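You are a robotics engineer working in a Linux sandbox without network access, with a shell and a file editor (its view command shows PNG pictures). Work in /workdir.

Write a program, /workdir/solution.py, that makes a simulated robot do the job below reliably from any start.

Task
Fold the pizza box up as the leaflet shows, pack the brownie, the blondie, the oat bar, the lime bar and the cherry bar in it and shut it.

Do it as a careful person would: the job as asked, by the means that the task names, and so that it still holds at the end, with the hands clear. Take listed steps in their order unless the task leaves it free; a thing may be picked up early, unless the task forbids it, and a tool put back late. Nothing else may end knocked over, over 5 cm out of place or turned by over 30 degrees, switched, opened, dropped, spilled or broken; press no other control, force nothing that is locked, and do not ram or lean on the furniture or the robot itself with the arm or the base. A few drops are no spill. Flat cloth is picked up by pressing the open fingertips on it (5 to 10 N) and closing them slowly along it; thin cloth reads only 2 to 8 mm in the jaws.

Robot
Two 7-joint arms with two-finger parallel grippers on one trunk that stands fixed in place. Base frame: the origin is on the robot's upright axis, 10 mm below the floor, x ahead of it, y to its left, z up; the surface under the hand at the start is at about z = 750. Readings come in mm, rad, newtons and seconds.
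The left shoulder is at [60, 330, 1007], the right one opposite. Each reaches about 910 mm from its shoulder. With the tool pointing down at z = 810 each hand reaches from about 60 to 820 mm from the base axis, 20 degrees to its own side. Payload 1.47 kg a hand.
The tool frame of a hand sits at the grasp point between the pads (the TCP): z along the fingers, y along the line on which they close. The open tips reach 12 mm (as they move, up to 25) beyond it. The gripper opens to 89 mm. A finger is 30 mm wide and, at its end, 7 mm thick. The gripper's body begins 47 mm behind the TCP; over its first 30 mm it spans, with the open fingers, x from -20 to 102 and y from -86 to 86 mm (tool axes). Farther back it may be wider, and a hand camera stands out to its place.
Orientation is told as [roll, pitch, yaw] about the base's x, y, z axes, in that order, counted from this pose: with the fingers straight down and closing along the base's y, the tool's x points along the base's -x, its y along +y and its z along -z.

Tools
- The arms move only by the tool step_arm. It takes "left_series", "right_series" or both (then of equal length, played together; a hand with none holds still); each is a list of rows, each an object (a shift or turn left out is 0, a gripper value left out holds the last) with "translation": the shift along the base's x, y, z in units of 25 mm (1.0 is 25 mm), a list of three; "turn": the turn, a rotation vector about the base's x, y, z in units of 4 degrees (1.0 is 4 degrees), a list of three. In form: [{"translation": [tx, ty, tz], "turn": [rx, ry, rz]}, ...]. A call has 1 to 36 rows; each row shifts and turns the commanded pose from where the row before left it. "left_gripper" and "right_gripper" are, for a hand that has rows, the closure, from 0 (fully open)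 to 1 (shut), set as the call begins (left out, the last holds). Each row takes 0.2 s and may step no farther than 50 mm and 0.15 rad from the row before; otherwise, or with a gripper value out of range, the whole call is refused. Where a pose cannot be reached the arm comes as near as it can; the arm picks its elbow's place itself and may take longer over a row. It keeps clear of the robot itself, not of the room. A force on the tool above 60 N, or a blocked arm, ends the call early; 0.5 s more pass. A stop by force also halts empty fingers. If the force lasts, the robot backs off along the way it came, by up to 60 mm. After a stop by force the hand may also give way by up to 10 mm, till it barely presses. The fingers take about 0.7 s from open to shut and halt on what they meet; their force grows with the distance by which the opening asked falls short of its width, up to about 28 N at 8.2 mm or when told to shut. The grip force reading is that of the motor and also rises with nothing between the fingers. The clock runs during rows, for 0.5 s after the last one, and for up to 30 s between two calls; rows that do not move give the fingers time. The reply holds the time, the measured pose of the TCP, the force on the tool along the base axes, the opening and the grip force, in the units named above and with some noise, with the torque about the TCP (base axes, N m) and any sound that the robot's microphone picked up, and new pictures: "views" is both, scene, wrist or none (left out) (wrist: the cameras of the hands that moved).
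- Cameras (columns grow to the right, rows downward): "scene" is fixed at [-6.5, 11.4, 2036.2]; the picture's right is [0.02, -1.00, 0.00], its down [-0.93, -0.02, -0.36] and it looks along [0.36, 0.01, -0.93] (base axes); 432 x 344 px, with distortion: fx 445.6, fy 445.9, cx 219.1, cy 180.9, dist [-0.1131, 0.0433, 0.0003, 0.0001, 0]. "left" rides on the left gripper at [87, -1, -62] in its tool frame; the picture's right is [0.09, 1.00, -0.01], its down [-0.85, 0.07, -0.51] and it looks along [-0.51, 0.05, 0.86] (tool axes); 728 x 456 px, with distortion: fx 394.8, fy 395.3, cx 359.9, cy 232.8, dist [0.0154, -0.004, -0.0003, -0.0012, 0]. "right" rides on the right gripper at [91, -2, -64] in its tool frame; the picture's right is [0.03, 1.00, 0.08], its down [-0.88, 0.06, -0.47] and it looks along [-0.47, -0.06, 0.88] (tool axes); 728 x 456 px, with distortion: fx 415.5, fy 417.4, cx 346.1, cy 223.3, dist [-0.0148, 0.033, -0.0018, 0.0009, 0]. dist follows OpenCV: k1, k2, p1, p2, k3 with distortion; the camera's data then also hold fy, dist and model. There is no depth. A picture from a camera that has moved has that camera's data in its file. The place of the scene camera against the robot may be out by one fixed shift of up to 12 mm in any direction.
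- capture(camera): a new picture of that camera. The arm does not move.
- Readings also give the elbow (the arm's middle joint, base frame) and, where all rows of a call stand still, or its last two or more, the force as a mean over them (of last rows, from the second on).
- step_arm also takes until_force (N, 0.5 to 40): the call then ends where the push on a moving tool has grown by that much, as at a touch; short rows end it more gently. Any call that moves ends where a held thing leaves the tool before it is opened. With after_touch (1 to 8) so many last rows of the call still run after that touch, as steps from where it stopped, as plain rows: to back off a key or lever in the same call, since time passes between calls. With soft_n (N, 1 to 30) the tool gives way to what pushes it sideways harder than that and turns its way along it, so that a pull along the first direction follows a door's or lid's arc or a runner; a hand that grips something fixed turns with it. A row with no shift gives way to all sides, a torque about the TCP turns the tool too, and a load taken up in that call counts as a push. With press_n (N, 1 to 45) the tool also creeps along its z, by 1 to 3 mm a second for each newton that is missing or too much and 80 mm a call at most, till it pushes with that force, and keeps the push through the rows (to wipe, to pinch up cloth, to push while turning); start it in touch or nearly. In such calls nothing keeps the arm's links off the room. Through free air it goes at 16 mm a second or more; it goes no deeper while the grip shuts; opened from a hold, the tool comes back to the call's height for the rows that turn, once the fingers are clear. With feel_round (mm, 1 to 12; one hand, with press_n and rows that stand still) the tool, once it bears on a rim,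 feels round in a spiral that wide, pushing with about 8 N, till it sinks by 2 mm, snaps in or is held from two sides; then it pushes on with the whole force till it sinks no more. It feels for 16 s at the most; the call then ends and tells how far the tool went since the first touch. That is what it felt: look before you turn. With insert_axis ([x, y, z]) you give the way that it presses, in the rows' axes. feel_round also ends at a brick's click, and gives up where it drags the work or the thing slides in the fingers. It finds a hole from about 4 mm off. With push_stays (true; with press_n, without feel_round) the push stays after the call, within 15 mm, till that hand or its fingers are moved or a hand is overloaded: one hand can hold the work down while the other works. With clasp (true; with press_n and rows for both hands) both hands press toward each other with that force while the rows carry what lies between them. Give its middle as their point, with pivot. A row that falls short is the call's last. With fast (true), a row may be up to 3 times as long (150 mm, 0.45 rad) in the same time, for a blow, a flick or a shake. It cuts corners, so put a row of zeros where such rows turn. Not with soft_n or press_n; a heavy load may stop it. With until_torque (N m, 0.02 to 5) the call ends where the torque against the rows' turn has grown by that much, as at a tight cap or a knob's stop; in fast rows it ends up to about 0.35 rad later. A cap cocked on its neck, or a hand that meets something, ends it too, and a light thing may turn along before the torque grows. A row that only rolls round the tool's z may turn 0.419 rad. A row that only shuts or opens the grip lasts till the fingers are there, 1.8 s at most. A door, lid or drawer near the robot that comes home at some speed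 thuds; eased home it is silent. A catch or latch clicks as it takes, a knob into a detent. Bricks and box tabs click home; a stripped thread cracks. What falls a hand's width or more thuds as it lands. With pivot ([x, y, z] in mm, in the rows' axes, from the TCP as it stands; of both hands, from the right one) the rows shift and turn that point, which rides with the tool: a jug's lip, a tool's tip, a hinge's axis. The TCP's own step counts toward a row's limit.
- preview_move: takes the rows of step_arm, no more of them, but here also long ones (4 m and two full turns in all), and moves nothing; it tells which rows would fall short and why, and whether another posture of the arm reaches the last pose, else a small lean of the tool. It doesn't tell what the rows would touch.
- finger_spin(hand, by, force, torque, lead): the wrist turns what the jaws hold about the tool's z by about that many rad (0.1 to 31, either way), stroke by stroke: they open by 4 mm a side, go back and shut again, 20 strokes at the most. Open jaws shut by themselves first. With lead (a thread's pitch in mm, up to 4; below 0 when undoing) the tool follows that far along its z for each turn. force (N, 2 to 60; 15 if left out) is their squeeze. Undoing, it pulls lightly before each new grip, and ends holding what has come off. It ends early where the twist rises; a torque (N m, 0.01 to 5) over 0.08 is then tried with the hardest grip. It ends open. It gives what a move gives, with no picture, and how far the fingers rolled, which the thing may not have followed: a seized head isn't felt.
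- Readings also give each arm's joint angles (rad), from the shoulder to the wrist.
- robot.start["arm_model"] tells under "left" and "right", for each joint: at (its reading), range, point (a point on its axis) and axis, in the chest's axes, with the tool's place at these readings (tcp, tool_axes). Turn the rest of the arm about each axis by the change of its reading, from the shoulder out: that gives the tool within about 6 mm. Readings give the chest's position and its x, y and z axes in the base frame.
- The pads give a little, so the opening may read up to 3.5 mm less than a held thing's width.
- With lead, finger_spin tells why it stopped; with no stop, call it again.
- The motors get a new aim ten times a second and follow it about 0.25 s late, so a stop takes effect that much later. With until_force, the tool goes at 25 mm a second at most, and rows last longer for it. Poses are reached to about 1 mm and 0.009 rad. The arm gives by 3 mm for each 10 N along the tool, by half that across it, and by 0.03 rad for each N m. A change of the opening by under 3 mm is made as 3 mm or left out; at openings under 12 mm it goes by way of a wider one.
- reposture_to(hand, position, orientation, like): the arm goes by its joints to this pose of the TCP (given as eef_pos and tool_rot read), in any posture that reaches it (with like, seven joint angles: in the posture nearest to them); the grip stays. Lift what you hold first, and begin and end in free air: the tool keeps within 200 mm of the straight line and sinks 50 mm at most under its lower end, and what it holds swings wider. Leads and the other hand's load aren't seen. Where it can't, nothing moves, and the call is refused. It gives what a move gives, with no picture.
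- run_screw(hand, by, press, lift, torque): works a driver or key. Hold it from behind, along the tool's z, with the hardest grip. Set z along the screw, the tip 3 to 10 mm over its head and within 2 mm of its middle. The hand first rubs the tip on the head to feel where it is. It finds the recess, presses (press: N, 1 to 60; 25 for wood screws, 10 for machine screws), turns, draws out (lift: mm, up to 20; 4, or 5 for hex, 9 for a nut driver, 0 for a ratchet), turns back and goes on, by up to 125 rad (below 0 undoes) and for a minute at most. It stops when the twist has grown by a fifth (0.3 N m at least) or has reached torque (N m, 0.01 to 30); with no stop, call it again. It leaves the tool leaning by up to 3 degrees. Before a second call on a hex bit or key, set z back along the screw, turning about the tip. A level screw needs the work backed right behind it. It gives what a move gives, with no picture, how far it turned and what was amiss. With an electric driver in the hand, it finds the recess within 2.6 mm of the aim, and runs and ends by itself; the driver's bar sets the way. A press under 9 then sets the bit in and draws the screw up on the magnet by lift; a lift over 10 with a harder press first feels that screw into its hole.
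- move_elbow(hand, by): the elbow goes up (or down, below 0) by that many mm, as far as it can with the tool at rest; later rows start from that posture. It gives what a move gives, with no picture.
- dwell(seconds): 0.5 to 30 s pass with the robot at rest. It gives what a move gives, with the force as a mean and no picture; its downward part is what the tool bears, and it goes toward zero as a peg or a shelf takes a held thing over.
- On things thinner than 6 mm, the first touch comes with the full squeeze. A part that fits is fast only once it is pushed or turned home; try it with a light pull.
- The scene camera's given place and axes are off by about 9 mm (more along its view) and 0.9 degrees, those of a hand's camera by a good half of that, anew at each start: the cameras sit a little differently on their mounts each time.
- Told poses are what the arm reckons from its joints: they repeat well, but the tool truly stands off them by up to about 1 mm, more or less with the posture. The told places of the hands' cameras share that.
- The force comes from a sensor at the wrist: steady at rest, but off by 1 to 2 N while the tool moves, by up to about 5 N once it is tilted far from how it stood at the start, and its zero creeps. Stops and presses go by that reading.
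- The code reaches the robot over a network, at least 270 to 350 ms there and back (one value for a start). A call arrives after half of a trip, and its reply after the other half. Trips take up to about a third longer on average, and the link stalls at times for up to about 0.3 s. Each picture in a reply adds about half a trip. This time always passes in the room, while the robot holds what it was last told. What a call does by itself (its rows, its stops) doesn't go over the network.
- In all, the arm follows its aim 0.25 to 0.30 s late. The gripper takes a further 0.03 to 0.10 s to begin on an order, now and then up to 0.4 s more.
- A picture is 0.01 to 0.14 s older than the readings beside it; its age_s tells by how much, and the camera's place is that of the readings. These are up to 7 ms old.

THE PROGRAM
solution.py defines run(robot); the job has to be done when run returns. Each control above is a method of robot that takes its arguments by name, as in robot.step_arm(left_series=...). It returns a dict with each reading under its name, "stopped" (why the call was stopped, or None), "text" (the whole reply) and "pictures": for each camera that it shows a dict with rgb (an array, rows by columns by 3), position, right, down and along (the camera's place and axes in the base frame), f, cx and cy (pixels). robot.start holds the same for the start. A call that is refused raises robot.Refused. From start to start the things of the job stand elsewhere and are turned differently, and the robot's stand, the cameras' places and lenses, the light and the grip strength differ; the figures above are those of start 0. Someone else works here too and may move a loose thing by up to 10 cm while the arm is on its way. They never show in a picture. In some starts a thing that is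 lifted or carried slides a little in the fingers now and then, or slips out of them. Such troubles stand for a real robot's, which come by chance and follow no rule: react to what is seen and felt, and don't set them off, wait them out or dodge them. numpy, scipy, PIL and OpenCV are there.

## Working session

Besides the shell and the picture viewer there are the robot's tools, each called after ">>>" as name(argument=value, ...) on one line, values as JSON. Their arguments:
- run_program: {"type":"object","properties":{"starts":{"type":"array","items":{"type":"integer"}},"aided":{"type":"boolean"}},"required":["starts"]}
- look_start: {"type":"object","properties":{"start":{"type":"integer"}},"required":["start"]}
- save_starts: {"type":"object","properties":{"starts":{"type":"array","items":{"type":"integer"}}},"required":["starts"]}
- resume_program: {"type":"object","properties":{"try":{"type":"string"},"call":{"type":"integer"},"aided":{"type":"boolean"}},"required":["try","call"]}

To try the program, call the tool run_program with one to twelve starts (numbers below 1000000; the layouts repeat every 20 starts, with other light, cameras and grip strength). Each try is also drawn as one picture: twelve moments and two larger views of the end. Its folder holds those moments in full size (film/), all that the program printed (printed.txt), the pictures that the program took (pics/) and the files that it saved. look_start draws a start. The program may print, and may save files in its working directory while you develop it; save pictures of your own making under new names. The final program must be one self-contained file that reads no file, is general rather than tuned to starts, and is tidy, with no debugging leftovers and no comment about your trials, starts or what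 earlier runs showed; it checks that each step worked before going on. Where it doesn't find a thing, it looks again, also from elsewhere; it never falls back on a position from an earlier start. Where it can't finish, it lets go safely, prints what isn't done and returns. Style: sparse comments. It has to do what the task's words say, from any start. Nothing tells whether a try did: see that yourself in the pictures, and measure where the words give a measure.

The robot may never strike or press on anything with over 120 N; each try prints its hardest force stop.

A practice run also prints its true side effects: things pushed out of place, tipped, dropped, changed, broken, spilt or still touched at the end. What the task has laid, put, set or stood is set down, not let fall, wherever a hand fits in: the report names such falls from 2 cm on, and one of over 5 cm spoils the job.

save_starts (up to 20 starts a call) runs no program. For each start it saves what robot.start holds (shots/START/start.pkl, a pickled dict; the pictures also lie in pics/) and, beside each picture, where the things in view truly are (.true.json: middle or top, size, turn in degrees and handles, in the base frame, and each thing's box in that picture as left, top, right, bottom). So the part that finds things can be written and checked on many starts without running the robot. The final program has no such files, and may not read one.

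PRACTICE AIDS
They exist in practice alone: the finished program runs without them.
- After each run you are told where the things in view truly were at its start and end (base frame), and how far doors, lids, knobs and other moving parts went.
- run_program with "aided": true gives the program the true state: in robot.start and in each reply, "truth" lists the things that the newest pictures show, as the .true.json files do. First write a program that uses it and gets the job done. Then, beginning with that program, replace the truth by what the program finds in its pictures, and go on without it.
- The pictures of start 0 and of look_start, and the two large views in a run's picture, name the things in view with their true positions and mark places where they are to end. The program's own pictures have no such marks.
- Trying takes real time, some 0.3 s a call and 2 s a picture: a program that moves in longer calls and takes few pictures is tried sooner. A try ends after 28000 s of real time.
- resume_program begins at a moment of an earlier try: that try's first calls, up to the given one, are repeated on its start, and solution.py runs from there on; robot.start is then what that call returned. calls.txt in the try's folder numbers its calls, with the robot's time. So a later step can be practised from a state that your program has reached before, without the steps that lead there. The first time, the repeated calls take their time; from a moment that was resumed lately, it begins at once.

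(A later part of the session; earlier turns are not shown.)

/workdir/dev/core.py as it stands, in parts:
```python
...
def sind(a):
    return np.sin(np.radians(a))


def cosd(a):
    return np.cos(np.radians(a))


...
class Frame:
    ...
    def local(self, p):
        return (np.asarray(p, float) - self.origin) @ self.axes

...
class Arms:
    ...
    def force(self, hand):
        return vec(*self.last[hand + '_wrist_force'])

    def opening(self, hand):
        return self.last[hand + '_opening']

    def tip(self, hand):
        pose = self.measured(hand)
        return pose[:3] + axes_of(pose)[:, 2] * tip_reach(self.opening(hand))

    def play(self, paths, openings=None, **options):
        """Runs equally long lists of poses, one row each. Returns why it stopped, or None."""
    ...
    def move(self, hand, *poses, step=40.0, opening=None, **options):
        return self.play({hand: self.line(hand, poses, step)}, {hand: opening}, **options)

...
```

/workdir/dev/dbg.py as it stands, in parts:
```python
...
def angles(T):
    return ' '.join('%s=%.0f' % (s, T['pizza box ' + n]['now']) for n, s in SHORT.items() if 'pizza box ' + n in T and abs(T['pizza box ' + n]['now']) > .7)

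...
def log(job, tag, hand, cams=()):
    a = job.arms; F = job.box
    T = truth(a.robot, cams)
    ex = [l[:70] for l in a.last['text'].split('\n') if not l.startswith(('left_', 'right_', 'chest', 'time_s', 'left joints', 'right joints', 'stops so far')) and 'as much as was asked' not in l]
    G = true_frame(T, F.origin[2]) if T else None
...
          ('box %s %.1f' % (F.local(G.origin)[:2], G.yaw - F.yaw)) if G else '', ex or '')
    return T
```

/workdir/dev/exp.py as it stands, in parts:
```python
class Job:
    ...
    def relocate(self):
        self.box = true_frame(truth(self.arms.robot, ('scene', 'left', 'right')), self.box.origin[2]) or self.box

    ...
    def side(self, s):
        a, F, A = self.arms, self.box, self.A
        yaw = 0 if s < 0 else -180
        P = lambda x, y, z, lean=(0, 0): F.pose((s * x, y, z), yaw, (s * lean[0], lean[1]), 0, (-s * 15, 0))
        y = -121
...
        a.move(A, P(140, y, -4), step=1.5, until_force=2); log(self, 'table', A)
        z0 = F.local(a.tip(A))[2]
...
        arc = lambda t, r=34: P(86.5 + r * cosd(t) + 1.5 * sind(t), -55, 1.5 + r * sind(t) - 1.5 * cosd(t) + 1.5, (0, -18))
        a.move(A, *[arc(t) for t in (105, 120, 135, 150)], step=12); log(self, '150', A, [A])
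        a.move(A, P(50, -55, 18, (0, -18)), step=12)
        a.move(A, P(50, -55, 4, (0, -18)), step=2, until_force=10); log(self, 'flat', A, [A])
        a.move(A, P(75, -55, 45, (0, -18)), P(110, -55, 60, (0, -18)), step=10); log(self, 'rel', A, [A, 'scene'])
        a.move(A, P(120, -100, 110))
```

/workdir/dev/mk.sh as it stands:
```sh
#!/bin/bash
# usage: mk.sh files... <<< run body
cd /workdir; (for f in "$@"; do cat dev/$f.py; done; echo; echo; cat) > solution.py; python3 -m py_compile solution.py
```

```bash
cd /workdir && cat runs/018_start6/calls.txt | head -8 | tr '\n' ';'; python3 - <<'EOF'
s=open('/workdir/dev/dbg.py').read()
s=s.replace("'o%.1f' % a.opening(hand), angles(T)","'o%.1f' % a.opening(hand), 'oth', a.force('left' if hand == 'right' else 'right') @ F.axes, angles(T)")
open('/workdir/dev/dbg.py','w').write(s)
s=open('/workdir/dev/exp.py').read()
i=s.index("        y = 20\n"); k=s.index("        a.move(A, P(105, -30")
s=s[:i]+'''        y = -121
        a.move(A, P(140, y, 110), P(140, y, 10), opening=0)
        a.move(A, P(140, y, -4), step=1.5, until_force=2); log(self, 'table', A)
        z0 = F.local(a.tip(A))[2]
        zs = z0 - 1 - 3 * (s > 0)
        a.play({A: [P(137, y, z0 - 1), P(134, y, z0 - 1), P(130, y, zs), P(126, y, zs)] + [P(126 - t / 10, -88 - 33 * cosd(t), z0 - 3 * s + 33 * sind(t)) for t in (0, 12, 24, 36)]}); log(self, 'ear', A, [A])
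        a.move(A, P(138, y, 18), P(138, y, 2), step=10); log(self, 'rel', A, [A])
        a.play({A: [P(133, y, 2), P(126, y, 3)] + [P(86.5 + 48 * cosd(t) - 11, y + t, 3 + 40 * sind(t)) for t in (6, 13, 20, 28, 36)]}); log(self, 'up', A, [A])
'''+s[k:].replace("P(105, -30, 25","P(100, -60, 27")
open('/workdir/dev/exp.py','w').write(s)
EOF
dev/mk.sh core dbg exp <<'EOF'
def run(robot):
    j = Job(robot); a = j.arms
    j.side(-1)
    j.relocate()
    j.side(1)
EOF
```

```text
1 0.2 s capture;2 8.4 s step_arm;3 11.1 s step_arm;4 13.1 s step_arm;5 15.3 s step_arm;6 18.6 s step_arm;7 21.5 s step_arm;8 23.4 s step_arm;
```

>>> resume_program(try="018_start6", call=5, aided=true)

```text
start 6: the program ran to its end; ended at 77 s after 42 calls; force stops 0; side effects: bake box is still touched; picture: runs/019_start6/film.png
truly, at the start (base frame, mm): pizza box middle [460.0, -27.0, 734.0], turned 0.0 degrees; brownie middle [668.0, -16.0, 755.0], turned -3.0 degrees; pizza box inside top [460.0, -25.0, 736.0], turned 0.0 degrees; blondie middle [692.0, -168.0, 755.0], turned 16.0 degrees; oat bar middle [666.0, 146.0, 755.0], turned 142.0 degrees; lime bar middle [681.0, 62.0, 756.0], turned 172.0 degrees; cherry bar middle [694.0, -77.0, 756.0], turned 20.0 degrees; pizza box right lid wing middle [563.0, 202.0, 734.0], turned to 0.0 degrees (shut 90.0, open 0.0); pizza box lid middle [462.0, 199.0, 734.0], turned to 0.0 degrees (shut 90.0, open 0.0); pizza box right back ear middle [572.0, 87.0, 734.0], turned to 0.0 degrees (shut 90.0, open 0.0); pizza box back wall middle [461.0, 89.0, 734.0], turned to -0.0 degrees (shut 90.0, open 0.0); pizza box lid flap middle [463.0, 305.0, 734.0], turned to 0.0 degrees (shut 90.0, open 0.0); pizza box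 left lid wing middle [362.0, 203.0, 734.0], turned to 0.0 degrees (shut 90.0, open 0.0); pizza box inner wall middle [459.0, -197.0, 734.0], turned to 0.0 degrees (shut 90.0, open 0.0); pizza box left back ear middle [351.0, 89.0, 734.0], turned to 0.0 degrees (shut 90.0, open 0.0); pizza box wall top middle [459.0, -170.0, 734.0], turned to -0.0 degrees (shut 90.0, open 0.0)
truly, at the end (base frame, mm): pizza box middle [459.0, -27.0, 734.0], turned -2.0 degrees; brownie middle [668.0, -16.0, 755.0], turned -3.0 degrees; pizza box inside top [459.0, -25.0, 736.0], turned -2.0 degrees; blondie middle [692.0, -168.0, 755.0], turned 16.0 degrees; oat bar middle [666.0, 146.0, 755.0], turned 142.0 degrees; lime bar middle [681.0, 62.0, 756.0], turned 172.0 degrees; cherry bar middle [694.0, -77.0, 756.0], turned 20.0 degrees; pizza box back wall middle [462.0, 89.0, 734.0], turned to 0.0 degrees (shut 90.0, open 0.0); pizza box right side middle [569.0, -30.0, 734.0], turned to 0.1 degrees (shut 90.0, open 0.0); pizza box left side middle [348.0, -23.0, 735.0], turned to 1.1 degrees (shut 90.0, open 0.0); pizza box right back ear middle [573.0, 85.0, 734.0], turned to 0.1 degrees (shut 90.0, open 0.0); pizza box right front ear middle [566.0, -147.0, 735.0], turned to 1.3 degrees (shut 90.0, open 0.0); pizza box left back ear middle [352.0, 92.0, 735.0], turned to 0.0 degrees (shut 90.0, open 0.0); pizza box front wall middle [455.0, -142.0, 734.0], turned to 0.0 degrees (shut 90.0, open 0.0); pizza box wall top middle [454.0, -170.0, 734.0], turned to 0.0 degrees (shut 90.0, open 0.0); pizza box lid middle [466.0, 200.0, 734.0], turned to -0.0 degrees (shut 90.0, open 0.0)
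truly, parts that move: pizza box right lid wing turns from 90 (shut) to 0 (open) degrees: 0 at the start, 0 to 0 on the way, 0 at the end; pizza box lid turns from 90 (shut) to 0 (open) degrees: 0 at the start, 0 to 0 on the way, -0 at the end; pizza box right back ear turns from 90 (shut) to 0 (open) degrees: 0 at the start, 0 to 0.1 on the way, 0.1 at the end; pizza box back wall turns from 90 (shut) to 0 (open) degrees: -0 at the start, -0 to -0 on the way, 0 at the end; pizza box lid flap turns from 90 (shut) to 0 (open) degrees: 0 at the start, 0 to 0 on the way, 0 at the end; pizza box left lid wing turns from 90 (shut) to 0 (open) degrees: 0 at the start, 0 to 0 on the way, 0 at the end; pizza box inner wall turns from 90 (shut) to 0 (open) degrees: 0 at the start, 0 to 0 on the way, -0 at the end; pizza box left back ear turns from 90 (shut) to 0 (open) degrees: 0 at the start, 0 to 0 on the way, 0 at the end
table t=22 [-155.1 -120.7    0. ] F [-0.1  0.2  0. ] o0.0 oth [-10.8   8.2  41.6]   
ear t=24 [-137.5 -115.    22.3] F [ 0.  -0.1  0.2] o0.0 oth [-10.2   7.8  40.7] Lfe=3 box [ 1.  -0.4] 0.2 
rel t=27 [-152.9 -121.5    2.1] F [ 0.2 -0.1 -0.3] o0.0 oth [-10.5   7.2  40.7] Lfe=3 box [ 1.  -0.4] 0.2 
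up t=29 [-129.9  -84.9   26.7] F [-0.1  0.2 -0.1] o0.0 oth [-10.2   7.1  40.4] Ls=1 Lfe=5 box [ 1.  -0.6] 0.0 
90 t=33 [-102.2  -55.1   29.3] F [0.3 0.1 0.4] o0.0 oth [ 2.3 -4.9 10.7] Ls=1 Lfe=5 box [ 1.  -0.6] 0.0 
150 t=35 [-72.8 -54.8  21. ] F [0.2 0.1 0.5] o0.0 oth [ 1.4 -3.8 10.2] Ls=1 Lfe=5 box [ 1.  -0.6] 0.0 
flat t=39 [-64.7 -55.2   4.2] F [ 0.1 -0.2  0.9] o0.0 oth [ 1.2 -3.5 10. ] Ls=1 Lfe=5 box [ 1.  -0.6] 0.0 
rel t=42 [-124.4  -54.7   59.4] F [ 0.2 -0.3  0.2] o0.0 oth [ 1.9 -3.5  9.5] Ls=1 Lfe=5 box [ 1.  -0.4] 0.2 
table t=55 [ 155.  -120.7   -0.2] F [0.2 0.2 0.5] o0.0 oth [ 1.3 -3.   9.8]   
ear t=58 [ 137.5 -115.    16.7] F [-0.1 -0.2  0.2] o0.0 oth [-0.5 -1.7  9.3] Ls=1 Rfe=1 box [-2.6  1. ] -1.1 
rel t=60 [ 152.6 -121.4    1.6] F [-0.   0.1  0.2] o0.0 oth [-0.5 -1.6  9.6] Ls=1 Rfe=1 box [-2.6  1. ] -1.1 
up t=63 [129.4 -85.5  26.8] F [-0.3 -0.1  0.1] o0.0 oth [-0.5 -2.   9. ] Ls=1 Rfe=1 box [-2.6  1. ] -1.1 
90 t=65 [102.9 -54.9  30.1] F [0.1 0.  0.3] o0.0 oth [-0.3 -1.7  9.4] Ls=1 Rfe=1 box [-2.6  1. ] -1.1 
150 t=67 [ 72.5 -55.1  21.1] F [ 0.3 -0.1  0.2] o0.0 oth [-0.8 -1.1  9.7] Ls=1 Rfe=1 box [-2.6  1. ] -1.1 
flat t=71 [ 64.8 -55.5   4. ] F [0.3 0.1 1. ] o0.0 oth [-0.1 -1.7  9.2] Ls=1 Rfe=1 box [-2.6  1. ] -1.1 
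rel t=74 [124.3 -55.4  59.9] F [0.2 0.2 0.3] o0.0 oth [-0.6 -1.3  9.7] Ls=1 Rfe=1 box [-2.6  1. ] -1.1
```

```bash
cd /workdir && ls && cat dev/core.py && cat dev/dbg.py && cat dev/exp.py && cat dev/mk.sh
```

```text
__pycache__
dev
pics
runs
shots
solution.py
start0
v
import cv2
import numpy as np
from scipy.optimize import least_squares
from scipy.spatial.transform import Rotation

HANDS = ('left', 'right')
DOWN = np.diag([-1.0, 1.0, -1.0])
FULL_OPEN = 88.8


def vec(*a):
    return np.array(a, float)


def sind(a):
    return np.sin(np.radians(a))


def cosd(a):
    return np.cos(np.radians(a))


def turn(v):
    """Rotation matrix of a rotation vector in degrees."""
    return Rotation.from_rotvec(v, degrees=True).as_matrix()


def wrap(a, period=360.0):
    return (a + period / 2) % period - period / 2


# A pose is [x, y, z, lean_x, lean_y, yaw]: the TCP, where the tool's top leans to, and its unwrapped yaw.
def axes_of(pose):
    return turn([-pose[4], pose[3], 0]) @ turn([0, 0, pose[5]]) @ DOWN


def tip_reach(opening):
    return np.sqrt(55.0 ** 2 - (opening / 2 - 8.9) ** 2) - 30.1


class Failure(Exception):
    pass


class Frame:
    """Table frame at a thing; with mirror -1 its y axis is flipped."""

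    def __init__(self, x, y, z, yaw, mirror=1):
        self.origin, self.yaw, self.mirror = vec(x, y, z), yaw, mirror
        self.axes = turn([0, 0, yaw]) @ np.diag([1.0, mirror, 1.0])

    def world(self, p):
        return np.asarray(p, float) @ self.axes.T + self.origin

    def local(self, p):
        return (np.asarray(p, float) - self.origin) @ self.axes

    def pose(self, p, yaw=0.0, lean=(0, 0), opening=0.0, off=(0, 0)):
        """Pose that puts a fingertip point at p; off is that point's offset, in this frame, for an upright tool."""
        lean = self.axes[:2, :2] @ lean
        arm = turn([-lean[1], lean[0], 0]) @ self.axes @ vec(*off, -tip_reach(opening))
        return vec(*(self.world(p) - arm), *lean, self.yaw + self.mirror * yaw)


class Arms:
    def __init__(self, robot):
        self.robot = robot
        self.last = robot.start
        self.aim = {h: self.measured(h) for h in HANDS}

    def measured(self, hand):
        m = Rotation.from_euler('xyz', self.last[hand + '_tool_rot']).as_matrix()
        up = m[:, 2]
        lean = up[:2] / max(np.hypot(*up[:2]), 1e-9) * np.degrees(np.arctan2(np.hypot(*up[:2]), up[2]))
        flat = turn([lean[1], -lean[0], 0]) @ m
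        middle = 140 if hand == 'left' else -140
        yaw = middle + wrap(np.degrees(np.arctan2(flat[1, 0], flat[0, 0])) - middle)
        return vec(*self.last[hand + '_eef_pos'], *lean, yaw)

    def force(self, hand):
        return vec(*self.last[hand + '_wrist_force'])

    def opening(self, hand):
        return self.last[hand + '_opening']

    def tip(self, hand):
        pose = self.measured(hand)
        return pose[:3] + axes_of(pose)[:, 2] * tip_reach(self.opening(hand))

    def play(self, paths, openings=None, **options):
        """Runs equally long lists of poses, one row each. Returns why it stopped, or None."""
        count = len(next(iter(paths.values())))
        for first in range(0, count, 36):
            args = dict(options)
            for hand, path in paths.items():
                rows = []
                for pose in path[first:first + 36]:
                    spin = Rotation.from_matrix(axes_of(pose) @ axes_of(self.aim[hand]).T).as_rotvec(degrees=True)
                    rows.append({'translation': ((pose[:3] - self.aim[hand][:3]) / 25).tolist(),
                                 'turn': (spin / 4).tolist()})
                    self.aim[hand] = pose
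                args[hand + '_series'] = rows
                if openings and openings.get(hand) is not None:
                    args[hand + '_gripper'] = float(np.clip(1 - openings[hand] / FULL_OPEN, 0, 1))
            self.last = self.robot.step_arm(**args)
            if self.last['stopped'] or 'press_n' in options:
                self.aim.update({h: self.measured(h) for h in paths})
            if self.last['stopped']:
                break
        return self.last['stopped']

    def line(self, hand, poses, step=40.0, degrees=7.5):
        path, here = [], self.aim[hand]
        for pose in poses:
            d = pose - here
            n = max(1, int(np.ceil(max(np.linalg.norm(d[:3]) / step, np.linalg.norm(d[3:]) / degrees))))
            path += [here + d * i / n for i in range(1, n + 1)]
            here = pose
        return path

    def move(self, hand, *poses, step=40.0, opening=None, **options):
        return self.play({hand: self.line(hand, poses, step)}, {hand: opening}, **options)

    def shift(self, hand, by, **options):
        return self.move(hand, self.aim[hand] + vec(*by, 0, 0, 0), **options)

    def rest(self, hand, rows=2, opening=None, **options):
        return self.play({hand: [self.aim[hand]] * rows}, {hand: opening}, **options)


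np.set_printoptions(precision=1, suppress=True, linewidth=200)
PIV = {'back wall': (0, 91.5), 'front wall': (0, -91.5), 'left side': (-86.5, 0), 'right side': (86.5, 0)}
PIV2 = {'lid': (0, 139.7), 'lid flap': (0, 313), 'left lid wing': (-81.7, 226.5), 'right lid wing': (81.7, 226.5)}
SHORT = {'left side': 'Ls', 'right side': 'Rs', 'left front ear': 'Lfe', 'right front ear': 'Rfe', 'left back ear': 'Lbe', 'right back ear': 'Rbe', 'front wall': 'fw', 'wall top': 'wt',
         'inner wall': 'iw', 'back wall': 'bw', 'lid': 'lid', 'left lid wing': 'Lw', 'right lid wing': 'Rw', 'lid flap': 'fl'}

def truth(robot, cams=('scene',)):
    T = {}
    for c in cams:
        for t in robot.capture(camera=c).get('truth') or []: T[t['name']] = t
    return T

def angles(T):
    return ' '.join('%s=%.0f' % (s, T['pizza box ' + n]['now']) for n, s in SHORT.items() if 'pizza box ' + n in T and abs(T['pizza box ' + n]['now']) > .7)

def true_frame(T, z=None):
    A = []; B = []
    if 'pizza box' in T: A.append((0, 0)); B.append(T['pizza box']['centre'][:2])
    piv = dict(PIV)
    if abs(T.get('pizza box back wall', {}).get('now', 9)) < 2 and abs(T.get('pizza box lid', {}).get('now', 9)) < 2: piv.update(PIV2)
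    for n, q in piv.items():
        if 'pizza box ' + n in T: A.append(q); B.append(T['pizza box ' + n]['pivot'][:2])
    if len(A) < 2: return None
    A = np.array(A, float); B = np.array(B, float)
    a = (A - A.mean(0)) @ [1, 1j]; b = (B - B.mean(0)) @ [1, 1j]
    w = np.angle((b * a.conj()).sum())
    c = B.mean(0) @ [1, 1j] - np.exp(1j * w) * (A.mean(0) @ [1, 1j])
    w = np.degrees(w)
    return Frame(c.real, c.imag, T['pizza box']['foot_top_z'][0] if z is None else z, wrap(w, 180), 1 if abs(w) < 90 else -1)

def log(job, tag, hand, cams=()):
    a = job.arms; F = job.box
    T = truth(a.robot, cams)
    ex = [l[:70] for l in a.last['text'].split('\n') if not l.startswith(('left_', 'right_', 'chest', 'time_s', 'left joints', 'right joints', 'stops so far')) and 'as much as was asked' not in l]
    G = true_frame(T, F.origin[2]) if T else None
    print('%s t=%.0f' % (tag, a.last['time_s']), F.local(a.tip(hand)), 'F', a.force(hand) @ F.axes, 'o%.1f' % a.opening(hand), 'oth', a.force('left' if hand == 'right' else 'right') @ F.axes, angles(T),
          ('box %s %.1f' % (F.local(G.origin)[:2], G.yaw - F.yaw)) if G else '', ex or '')
    return T


class Job:
    def __init__(self, robot):
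        self.arms = Arms(robot)
        self.box = true_frame(truth(robot, ('scene',)))
        self.A, self.B = ('right', 'left') if self.box.mirror > 0 else ('left', 'right')

    def relocate(self):
        self.box = true_frame(truth(self.arms.robot, ('scene', 'left', 'right')), self.box.origin[2]) or self.box

    def hold(self, hand, x, y, force, opening=40, lean=15):
        a, F = self.arms, self.box
        s = 1 if hand == self.B else -1
        P = lambda z: F.pose((x, y, z), 270 * s, (0, lean * s), opening)
        a.move(hand, P(90), P(14), opening=opening)
        a.move(hand, P(0), step=2, until_force=3)
        a.rest(hand, 7, press_n=force, insert_axis=[0, 0, -1], push_stays=True)

    def side(self, s):
        a, F, A = self.arms, self.box, self.A
        yaw = 0 if s < 0 else -180
        P = lambda x, y, z, lean=(0, 0): F.pose((s * x, y, z), yaw, (s * lean[0], lean[1]), 0, (-s * 15, 0))
        y = -121
        a.move(A, P(140, y, 110), P(140, y, 10), opening=0)
        a.move(A, P(140, y, -4), step=1.5, until_force=2); log(self, 'table', A)
        z0 = F.local(a.tip(A))[2]
        zs = z0 - 1 - 3 * (s > 0)
        a.play({A: [P(137, y, z0 - 1), P(134, y, z0 - 1), P(130, y, zs), P(126, y, zs)] + [P(126 - t / 10, -88 - 33 * cosd(t), z0 - 3 * s + 33 * sind(t)) for t in (0, 12, 24, 36)]}); log(self, 'ear', A, [A])
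        a.move(A, P(138, y, 18), P(138, y, 2), step=10); log(self, 'rel', A, [A])
        a.play({A: [P(133, y, 2), P(126, y, 3)] + [P(86.5 + 48 * cosd(t) - 11, y + t, 3 + 40 * sind(t)) for t in (6, 13, 20, 28, 36)]}); log(self, 'up', A, [A])
        a.move(A, P(100, -60, 27, (0, -10)), P(88, -55, 30, (0, -18)), step=12); log(self, '90', A, [A])
        arc = lambda t, r=34: P(86.5 + r * cosd(t) + 1.5 * sind(t), -55, 1.5 + r * sind(t) - 1.5 * cosd(t) + 1.5, (0, -18))
        a.move(A, *[arc(t) for t in (105, 120, 135, 150)], step=12); log(self, '150', A, [A])
        a.move(A, P(50, -55, 18, (0, -18)), step=12)
        a.move(A, P(50, -55, 4, (0, -18)), step=2, until_force=10); log(self, 'flat', A, [A])
        a.move(A, P(75, -55, 45, (0, -18)), P(110, -55, 60, (0, -18)), step=10); log(self, 'rel', A, [A, 'scene'])
        a.move(A, P(120, -100, 110))
#!/bin/bash
# usage: mk.sh files... <<< run body
cd /workdir; (for f in "$@"; do cat dev/$f.py; done; echo; echo; cat) > solution.py; python3 -m py_compile solution.py
```

View /workdir/start0/pics/000_scene.png

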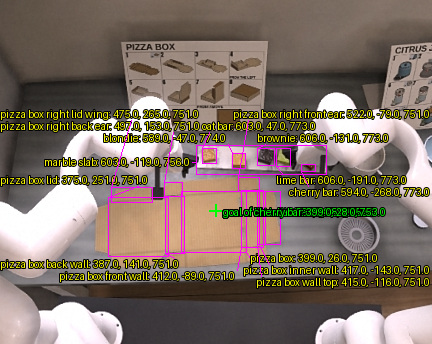

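```bash
cd /workdir && ls -la v runs dev && ls runs/019* runs/019*/* | head -50; cat shots/0/pics/*scene*.true.json | head -c 6000
```

```text
dev:
total 44
drwxr-xr-x 2 agent agent 4096 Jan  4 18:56 .
drwxr-xr-x 9 agent agent 4096 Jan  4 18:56 ..
-rw-r--r-- 1 agent agent 4301 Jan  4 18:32 base.py
-rw-r--r-- 1 agent agent 4655 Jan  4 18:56 core.py
-rw-r--r-- 1 agent agent 2384 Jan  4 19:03 dbg.py
-rw-r--r-- 1 agent agent 2264 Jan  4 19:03 exp.py
-rwxr-xr-x 1 agent agent  168 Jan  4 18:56 mk.sh
-rw-r--r-- 1 agent agent  802 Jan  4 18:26 mont.py
-rw-r--r-- 1 agent agent  914 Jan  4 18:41 shots.py

runs:
total 80
drwxr-xr-x 20 agent agent 4096 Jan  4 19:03 .
drwxr-xr-x  9 agent agent 4096 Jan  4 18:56 ..
drwxr-xr-x  4 agent agent 4096 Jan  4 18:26 002_start0
drwxr-xr-x  4 agent agent 4096 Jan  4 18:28 003_start6
drwxr-xr-x  4 agent agent 4096 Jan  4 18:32 004_start6
drwxr-xr-x  4 agent agent 4096 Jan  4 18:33 005_start6
drwxr-xr-x  4 agent agent 4096 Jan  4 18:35 006_start6
drwxr-xr-x  4 agent agent 4096 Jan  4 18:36 007_start6
drwxr-xr-x  4 agent agent 4096 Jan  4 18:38 008_start6
drwxr-xr-x  4 agent agent 4096 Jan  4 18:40 009_start6
drwxr-xr-x  4 agent agent 4096 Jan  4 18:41 010_start6
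drwxr-xr-x  4 agent agent 4096 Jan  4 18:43 011_start6
drwxr-xr-x  4 agent agent 4096 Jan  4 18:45 012_start6
drwxr-xr-x  4 agent agent 4096 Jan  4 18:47 013_start6
drwxr-xr-x  4 agent agent 4096 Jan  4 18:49 014_start6
drwxr-xr-x  4 agent agent 4096 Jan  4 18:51 015_start6
drwxr-xr-x  4 agent agent 4096 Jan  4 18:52 016_start6
drwxr-xr-x  4 agent agent 4096 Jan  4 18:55 017_start6
drwxr-xr-x  4 agent agent 4096 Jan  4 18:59 018_start6
drwxr-xr-x  4 agent agent 4096 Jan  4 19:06 019_start6

v:
total 5416
drwxr-xr-x 2 agent agent    4096 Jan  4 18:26 .
drwxr-xr-x 9 agent agent    4096 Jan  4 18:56 ..
-rw-r--r-- 1 agent agent  925836 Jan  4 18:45 a.png
-rw-r--r-- 1 agent agent 2322483 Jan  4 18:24 scenes0.png
-rw-r--r-- 1 agent agent 2278199 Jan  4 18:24 scenes1.png
runs/019_start6/calls.txt
runs/019_start6/film.png
runs/019_start6/printed.txt
runs/019_start6/solution.py

runs/019_start6:
calls.txt
film
film.png
pics
printed.txt
solution.py

runs/019_start6/film:
00_0s.png
01_8s.png
02_16s.png
03_22s.png
04_33s.png
05_39s.png
06_45s.png
07_52s.png
08_63s.png
09_69s.png
10_75s.png
11_77s.png

runs/019_start6/pics:
008_scene.json
008_scene.png
013_right.json
013_right.png
015_right.json
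015_right.png
018_right.json
018_right.png
021_right.json
021_right.png
023_right.json
023_right.png
027_right.json
027_right.png
029_right.json
029_right.png
030_scene.json
030_scene.png
032_scene.json
032_scene.png
033_left.json
033_left.png
{"time_s": 0.0, "things": [{"name": "pizza box", "centre": [399.0, 26.0, 751.0], "size": [173.0, 183.0, 3.0], "yaw": 6.0, "tilt": 0, "foot_top_z": [750.0, 753.0], "box": [181, 191, 246, 252]}, {"name": "brownie", "centre": [606.0, -131.0, 773.0], "size": [45.0, 45.0, 22.0], "yaw": 163.0, "tilt": 0, "foot_top_z": [762.0, 785.0], "box": [257, 148, 274, 165]}, {"name": "pizza box inside", "top": [399.0, 28.0, 753.0], "size": [146.0, 146.0], "yaw": 6.0}, {"name": "blondie", "centre": [589.0, -47.0, 774.0], "size": [41.0, 41.0, 22.0], "yaw": 0.0, "tilt": 0, "foot_top_z": [762.0, 785.0], "box": [232, 153, 245, 168]}, {"name": "oat bar", "centre": [603.0, 47.0, 773.0], "size": [41.0, 41.0, 22.0], "yaw": 12.0, "tilt": 0, "foot_top_z": [762.0, 784.0], "box": [202, 148, 216, 163]}, {"name": "lime bar", "centre": [606.0, -191.0, 773.0], "size": [44.0, 44.0, 21.0], "yaw": 77.0, "tilt": 0, "foot_top_z": [762.0, 784.0], "box": [276, 148, 290, 166]}, {"name": "cherry bar", "centre": [594.0, -268.0, 773.0], "size": [44.0, 44.0, 21.0], "yaw": -38.0, "tilt": 0, "foot_top_z": [762.0, 784.0], "box": [301, 164, 315, 171]}, {"name": "pizza box inner wall", "centre": [417.0, -143.0, 751.0], "handles": [[419.0, -158.0, 751.0]], "moves": "turns", "axis": [-0.99, -0.11, 0.0], "pivot": [415.0, -119.0, 751.0], "now": 0.0, "shut_open": [90.0, 0.0], "box": [259, 191, 280, 244]}, {"name": "pizza box wall top", "centre": [415.0, -116.0, 751.0], "moves": "turns", "axis": [-0.99, -0.11, 0.0], "pivot": [414.0, -112.0, 751.0], "now": -0.0, "shut_open": [90.0, 0.0], "box":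 [257, 191, 265, 244]}, {"name": "pizza box back wall", "centre": [387.0, 141.0, 751.0], "moves": "turns", "axis": [0.99, 0.11, 0.0], "pivot": [389.0, 117.0, 751.0], "now": -0.0, "shut_open": [90.0, 0.0], "box": [165, 196, 184, 253]}, {"name": "marble slab", "centre": [603.0, -119.0, 756.0], "size": [405.0, 79.0, 13.0], "yaw": -91.0, "tilt": 0, "foot_top_z": [750.0, 762.0], "box": [196, 145, 326, 174]}, {"name": "pizza box right back ear", "centre": [497.0, 153.0, 751.0], "handles": [[490.0, 173.0, 751.0]], "moves": "turns", "axis": [0.99, 0.11, 0.0], "pivot": [500.0, 126.0, 751.0], "now": 0.0, "shut_open": [90.0, 0.0], "box": [164, 182, 182, 196]}, {"name": "pizza box right front ear", "centre": [522.0, -79.0, 751.0], "handles": [[520.0, -102.0, 751.0]], "moves": "turns", "axis": [-0.99, -0.11, 0.0], "pivot": [519.0, -49.0, 751.0], "now": -0.0, "shut_open": [90.0, 0.0], "box": [238, 177, 259, 191]}, {"name": "pizza box front wall", "centre": [412.0, -89.0, 751.0], "moves": "turns", "axis": [-0.99, -0.11, 0.0], "pivot": [409.0, -65.0, 751.0], "now": -0.0, "shut_open": [90.0, 0.0], "box": [241, 190, 263, 247]}, {"name": "pizza box lid", "centre": [375.0, 251.0, 751.0], "moves": "turns", "axis": [0.99, 0.11, 0.0], "pivot": [384.0, 165.0, 751.0], "now": 0.0, "shut_open": [90.0, 0.0], "box": [108, 197, 168, 256]}, {"name": "pizza box right lid wing", "centre": [475.0, 265.0, 751.0], "handles": [[487.0, 278.0, 751.0]], "moves": "turns", "axis": [0.11, -0.99, 0.0], "pivot": [456.0, 260.0, 751.0], "now": 0.0, "shut_open": [90.0, 0.0], "box": [111, 187, 152, 202]}]}
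```

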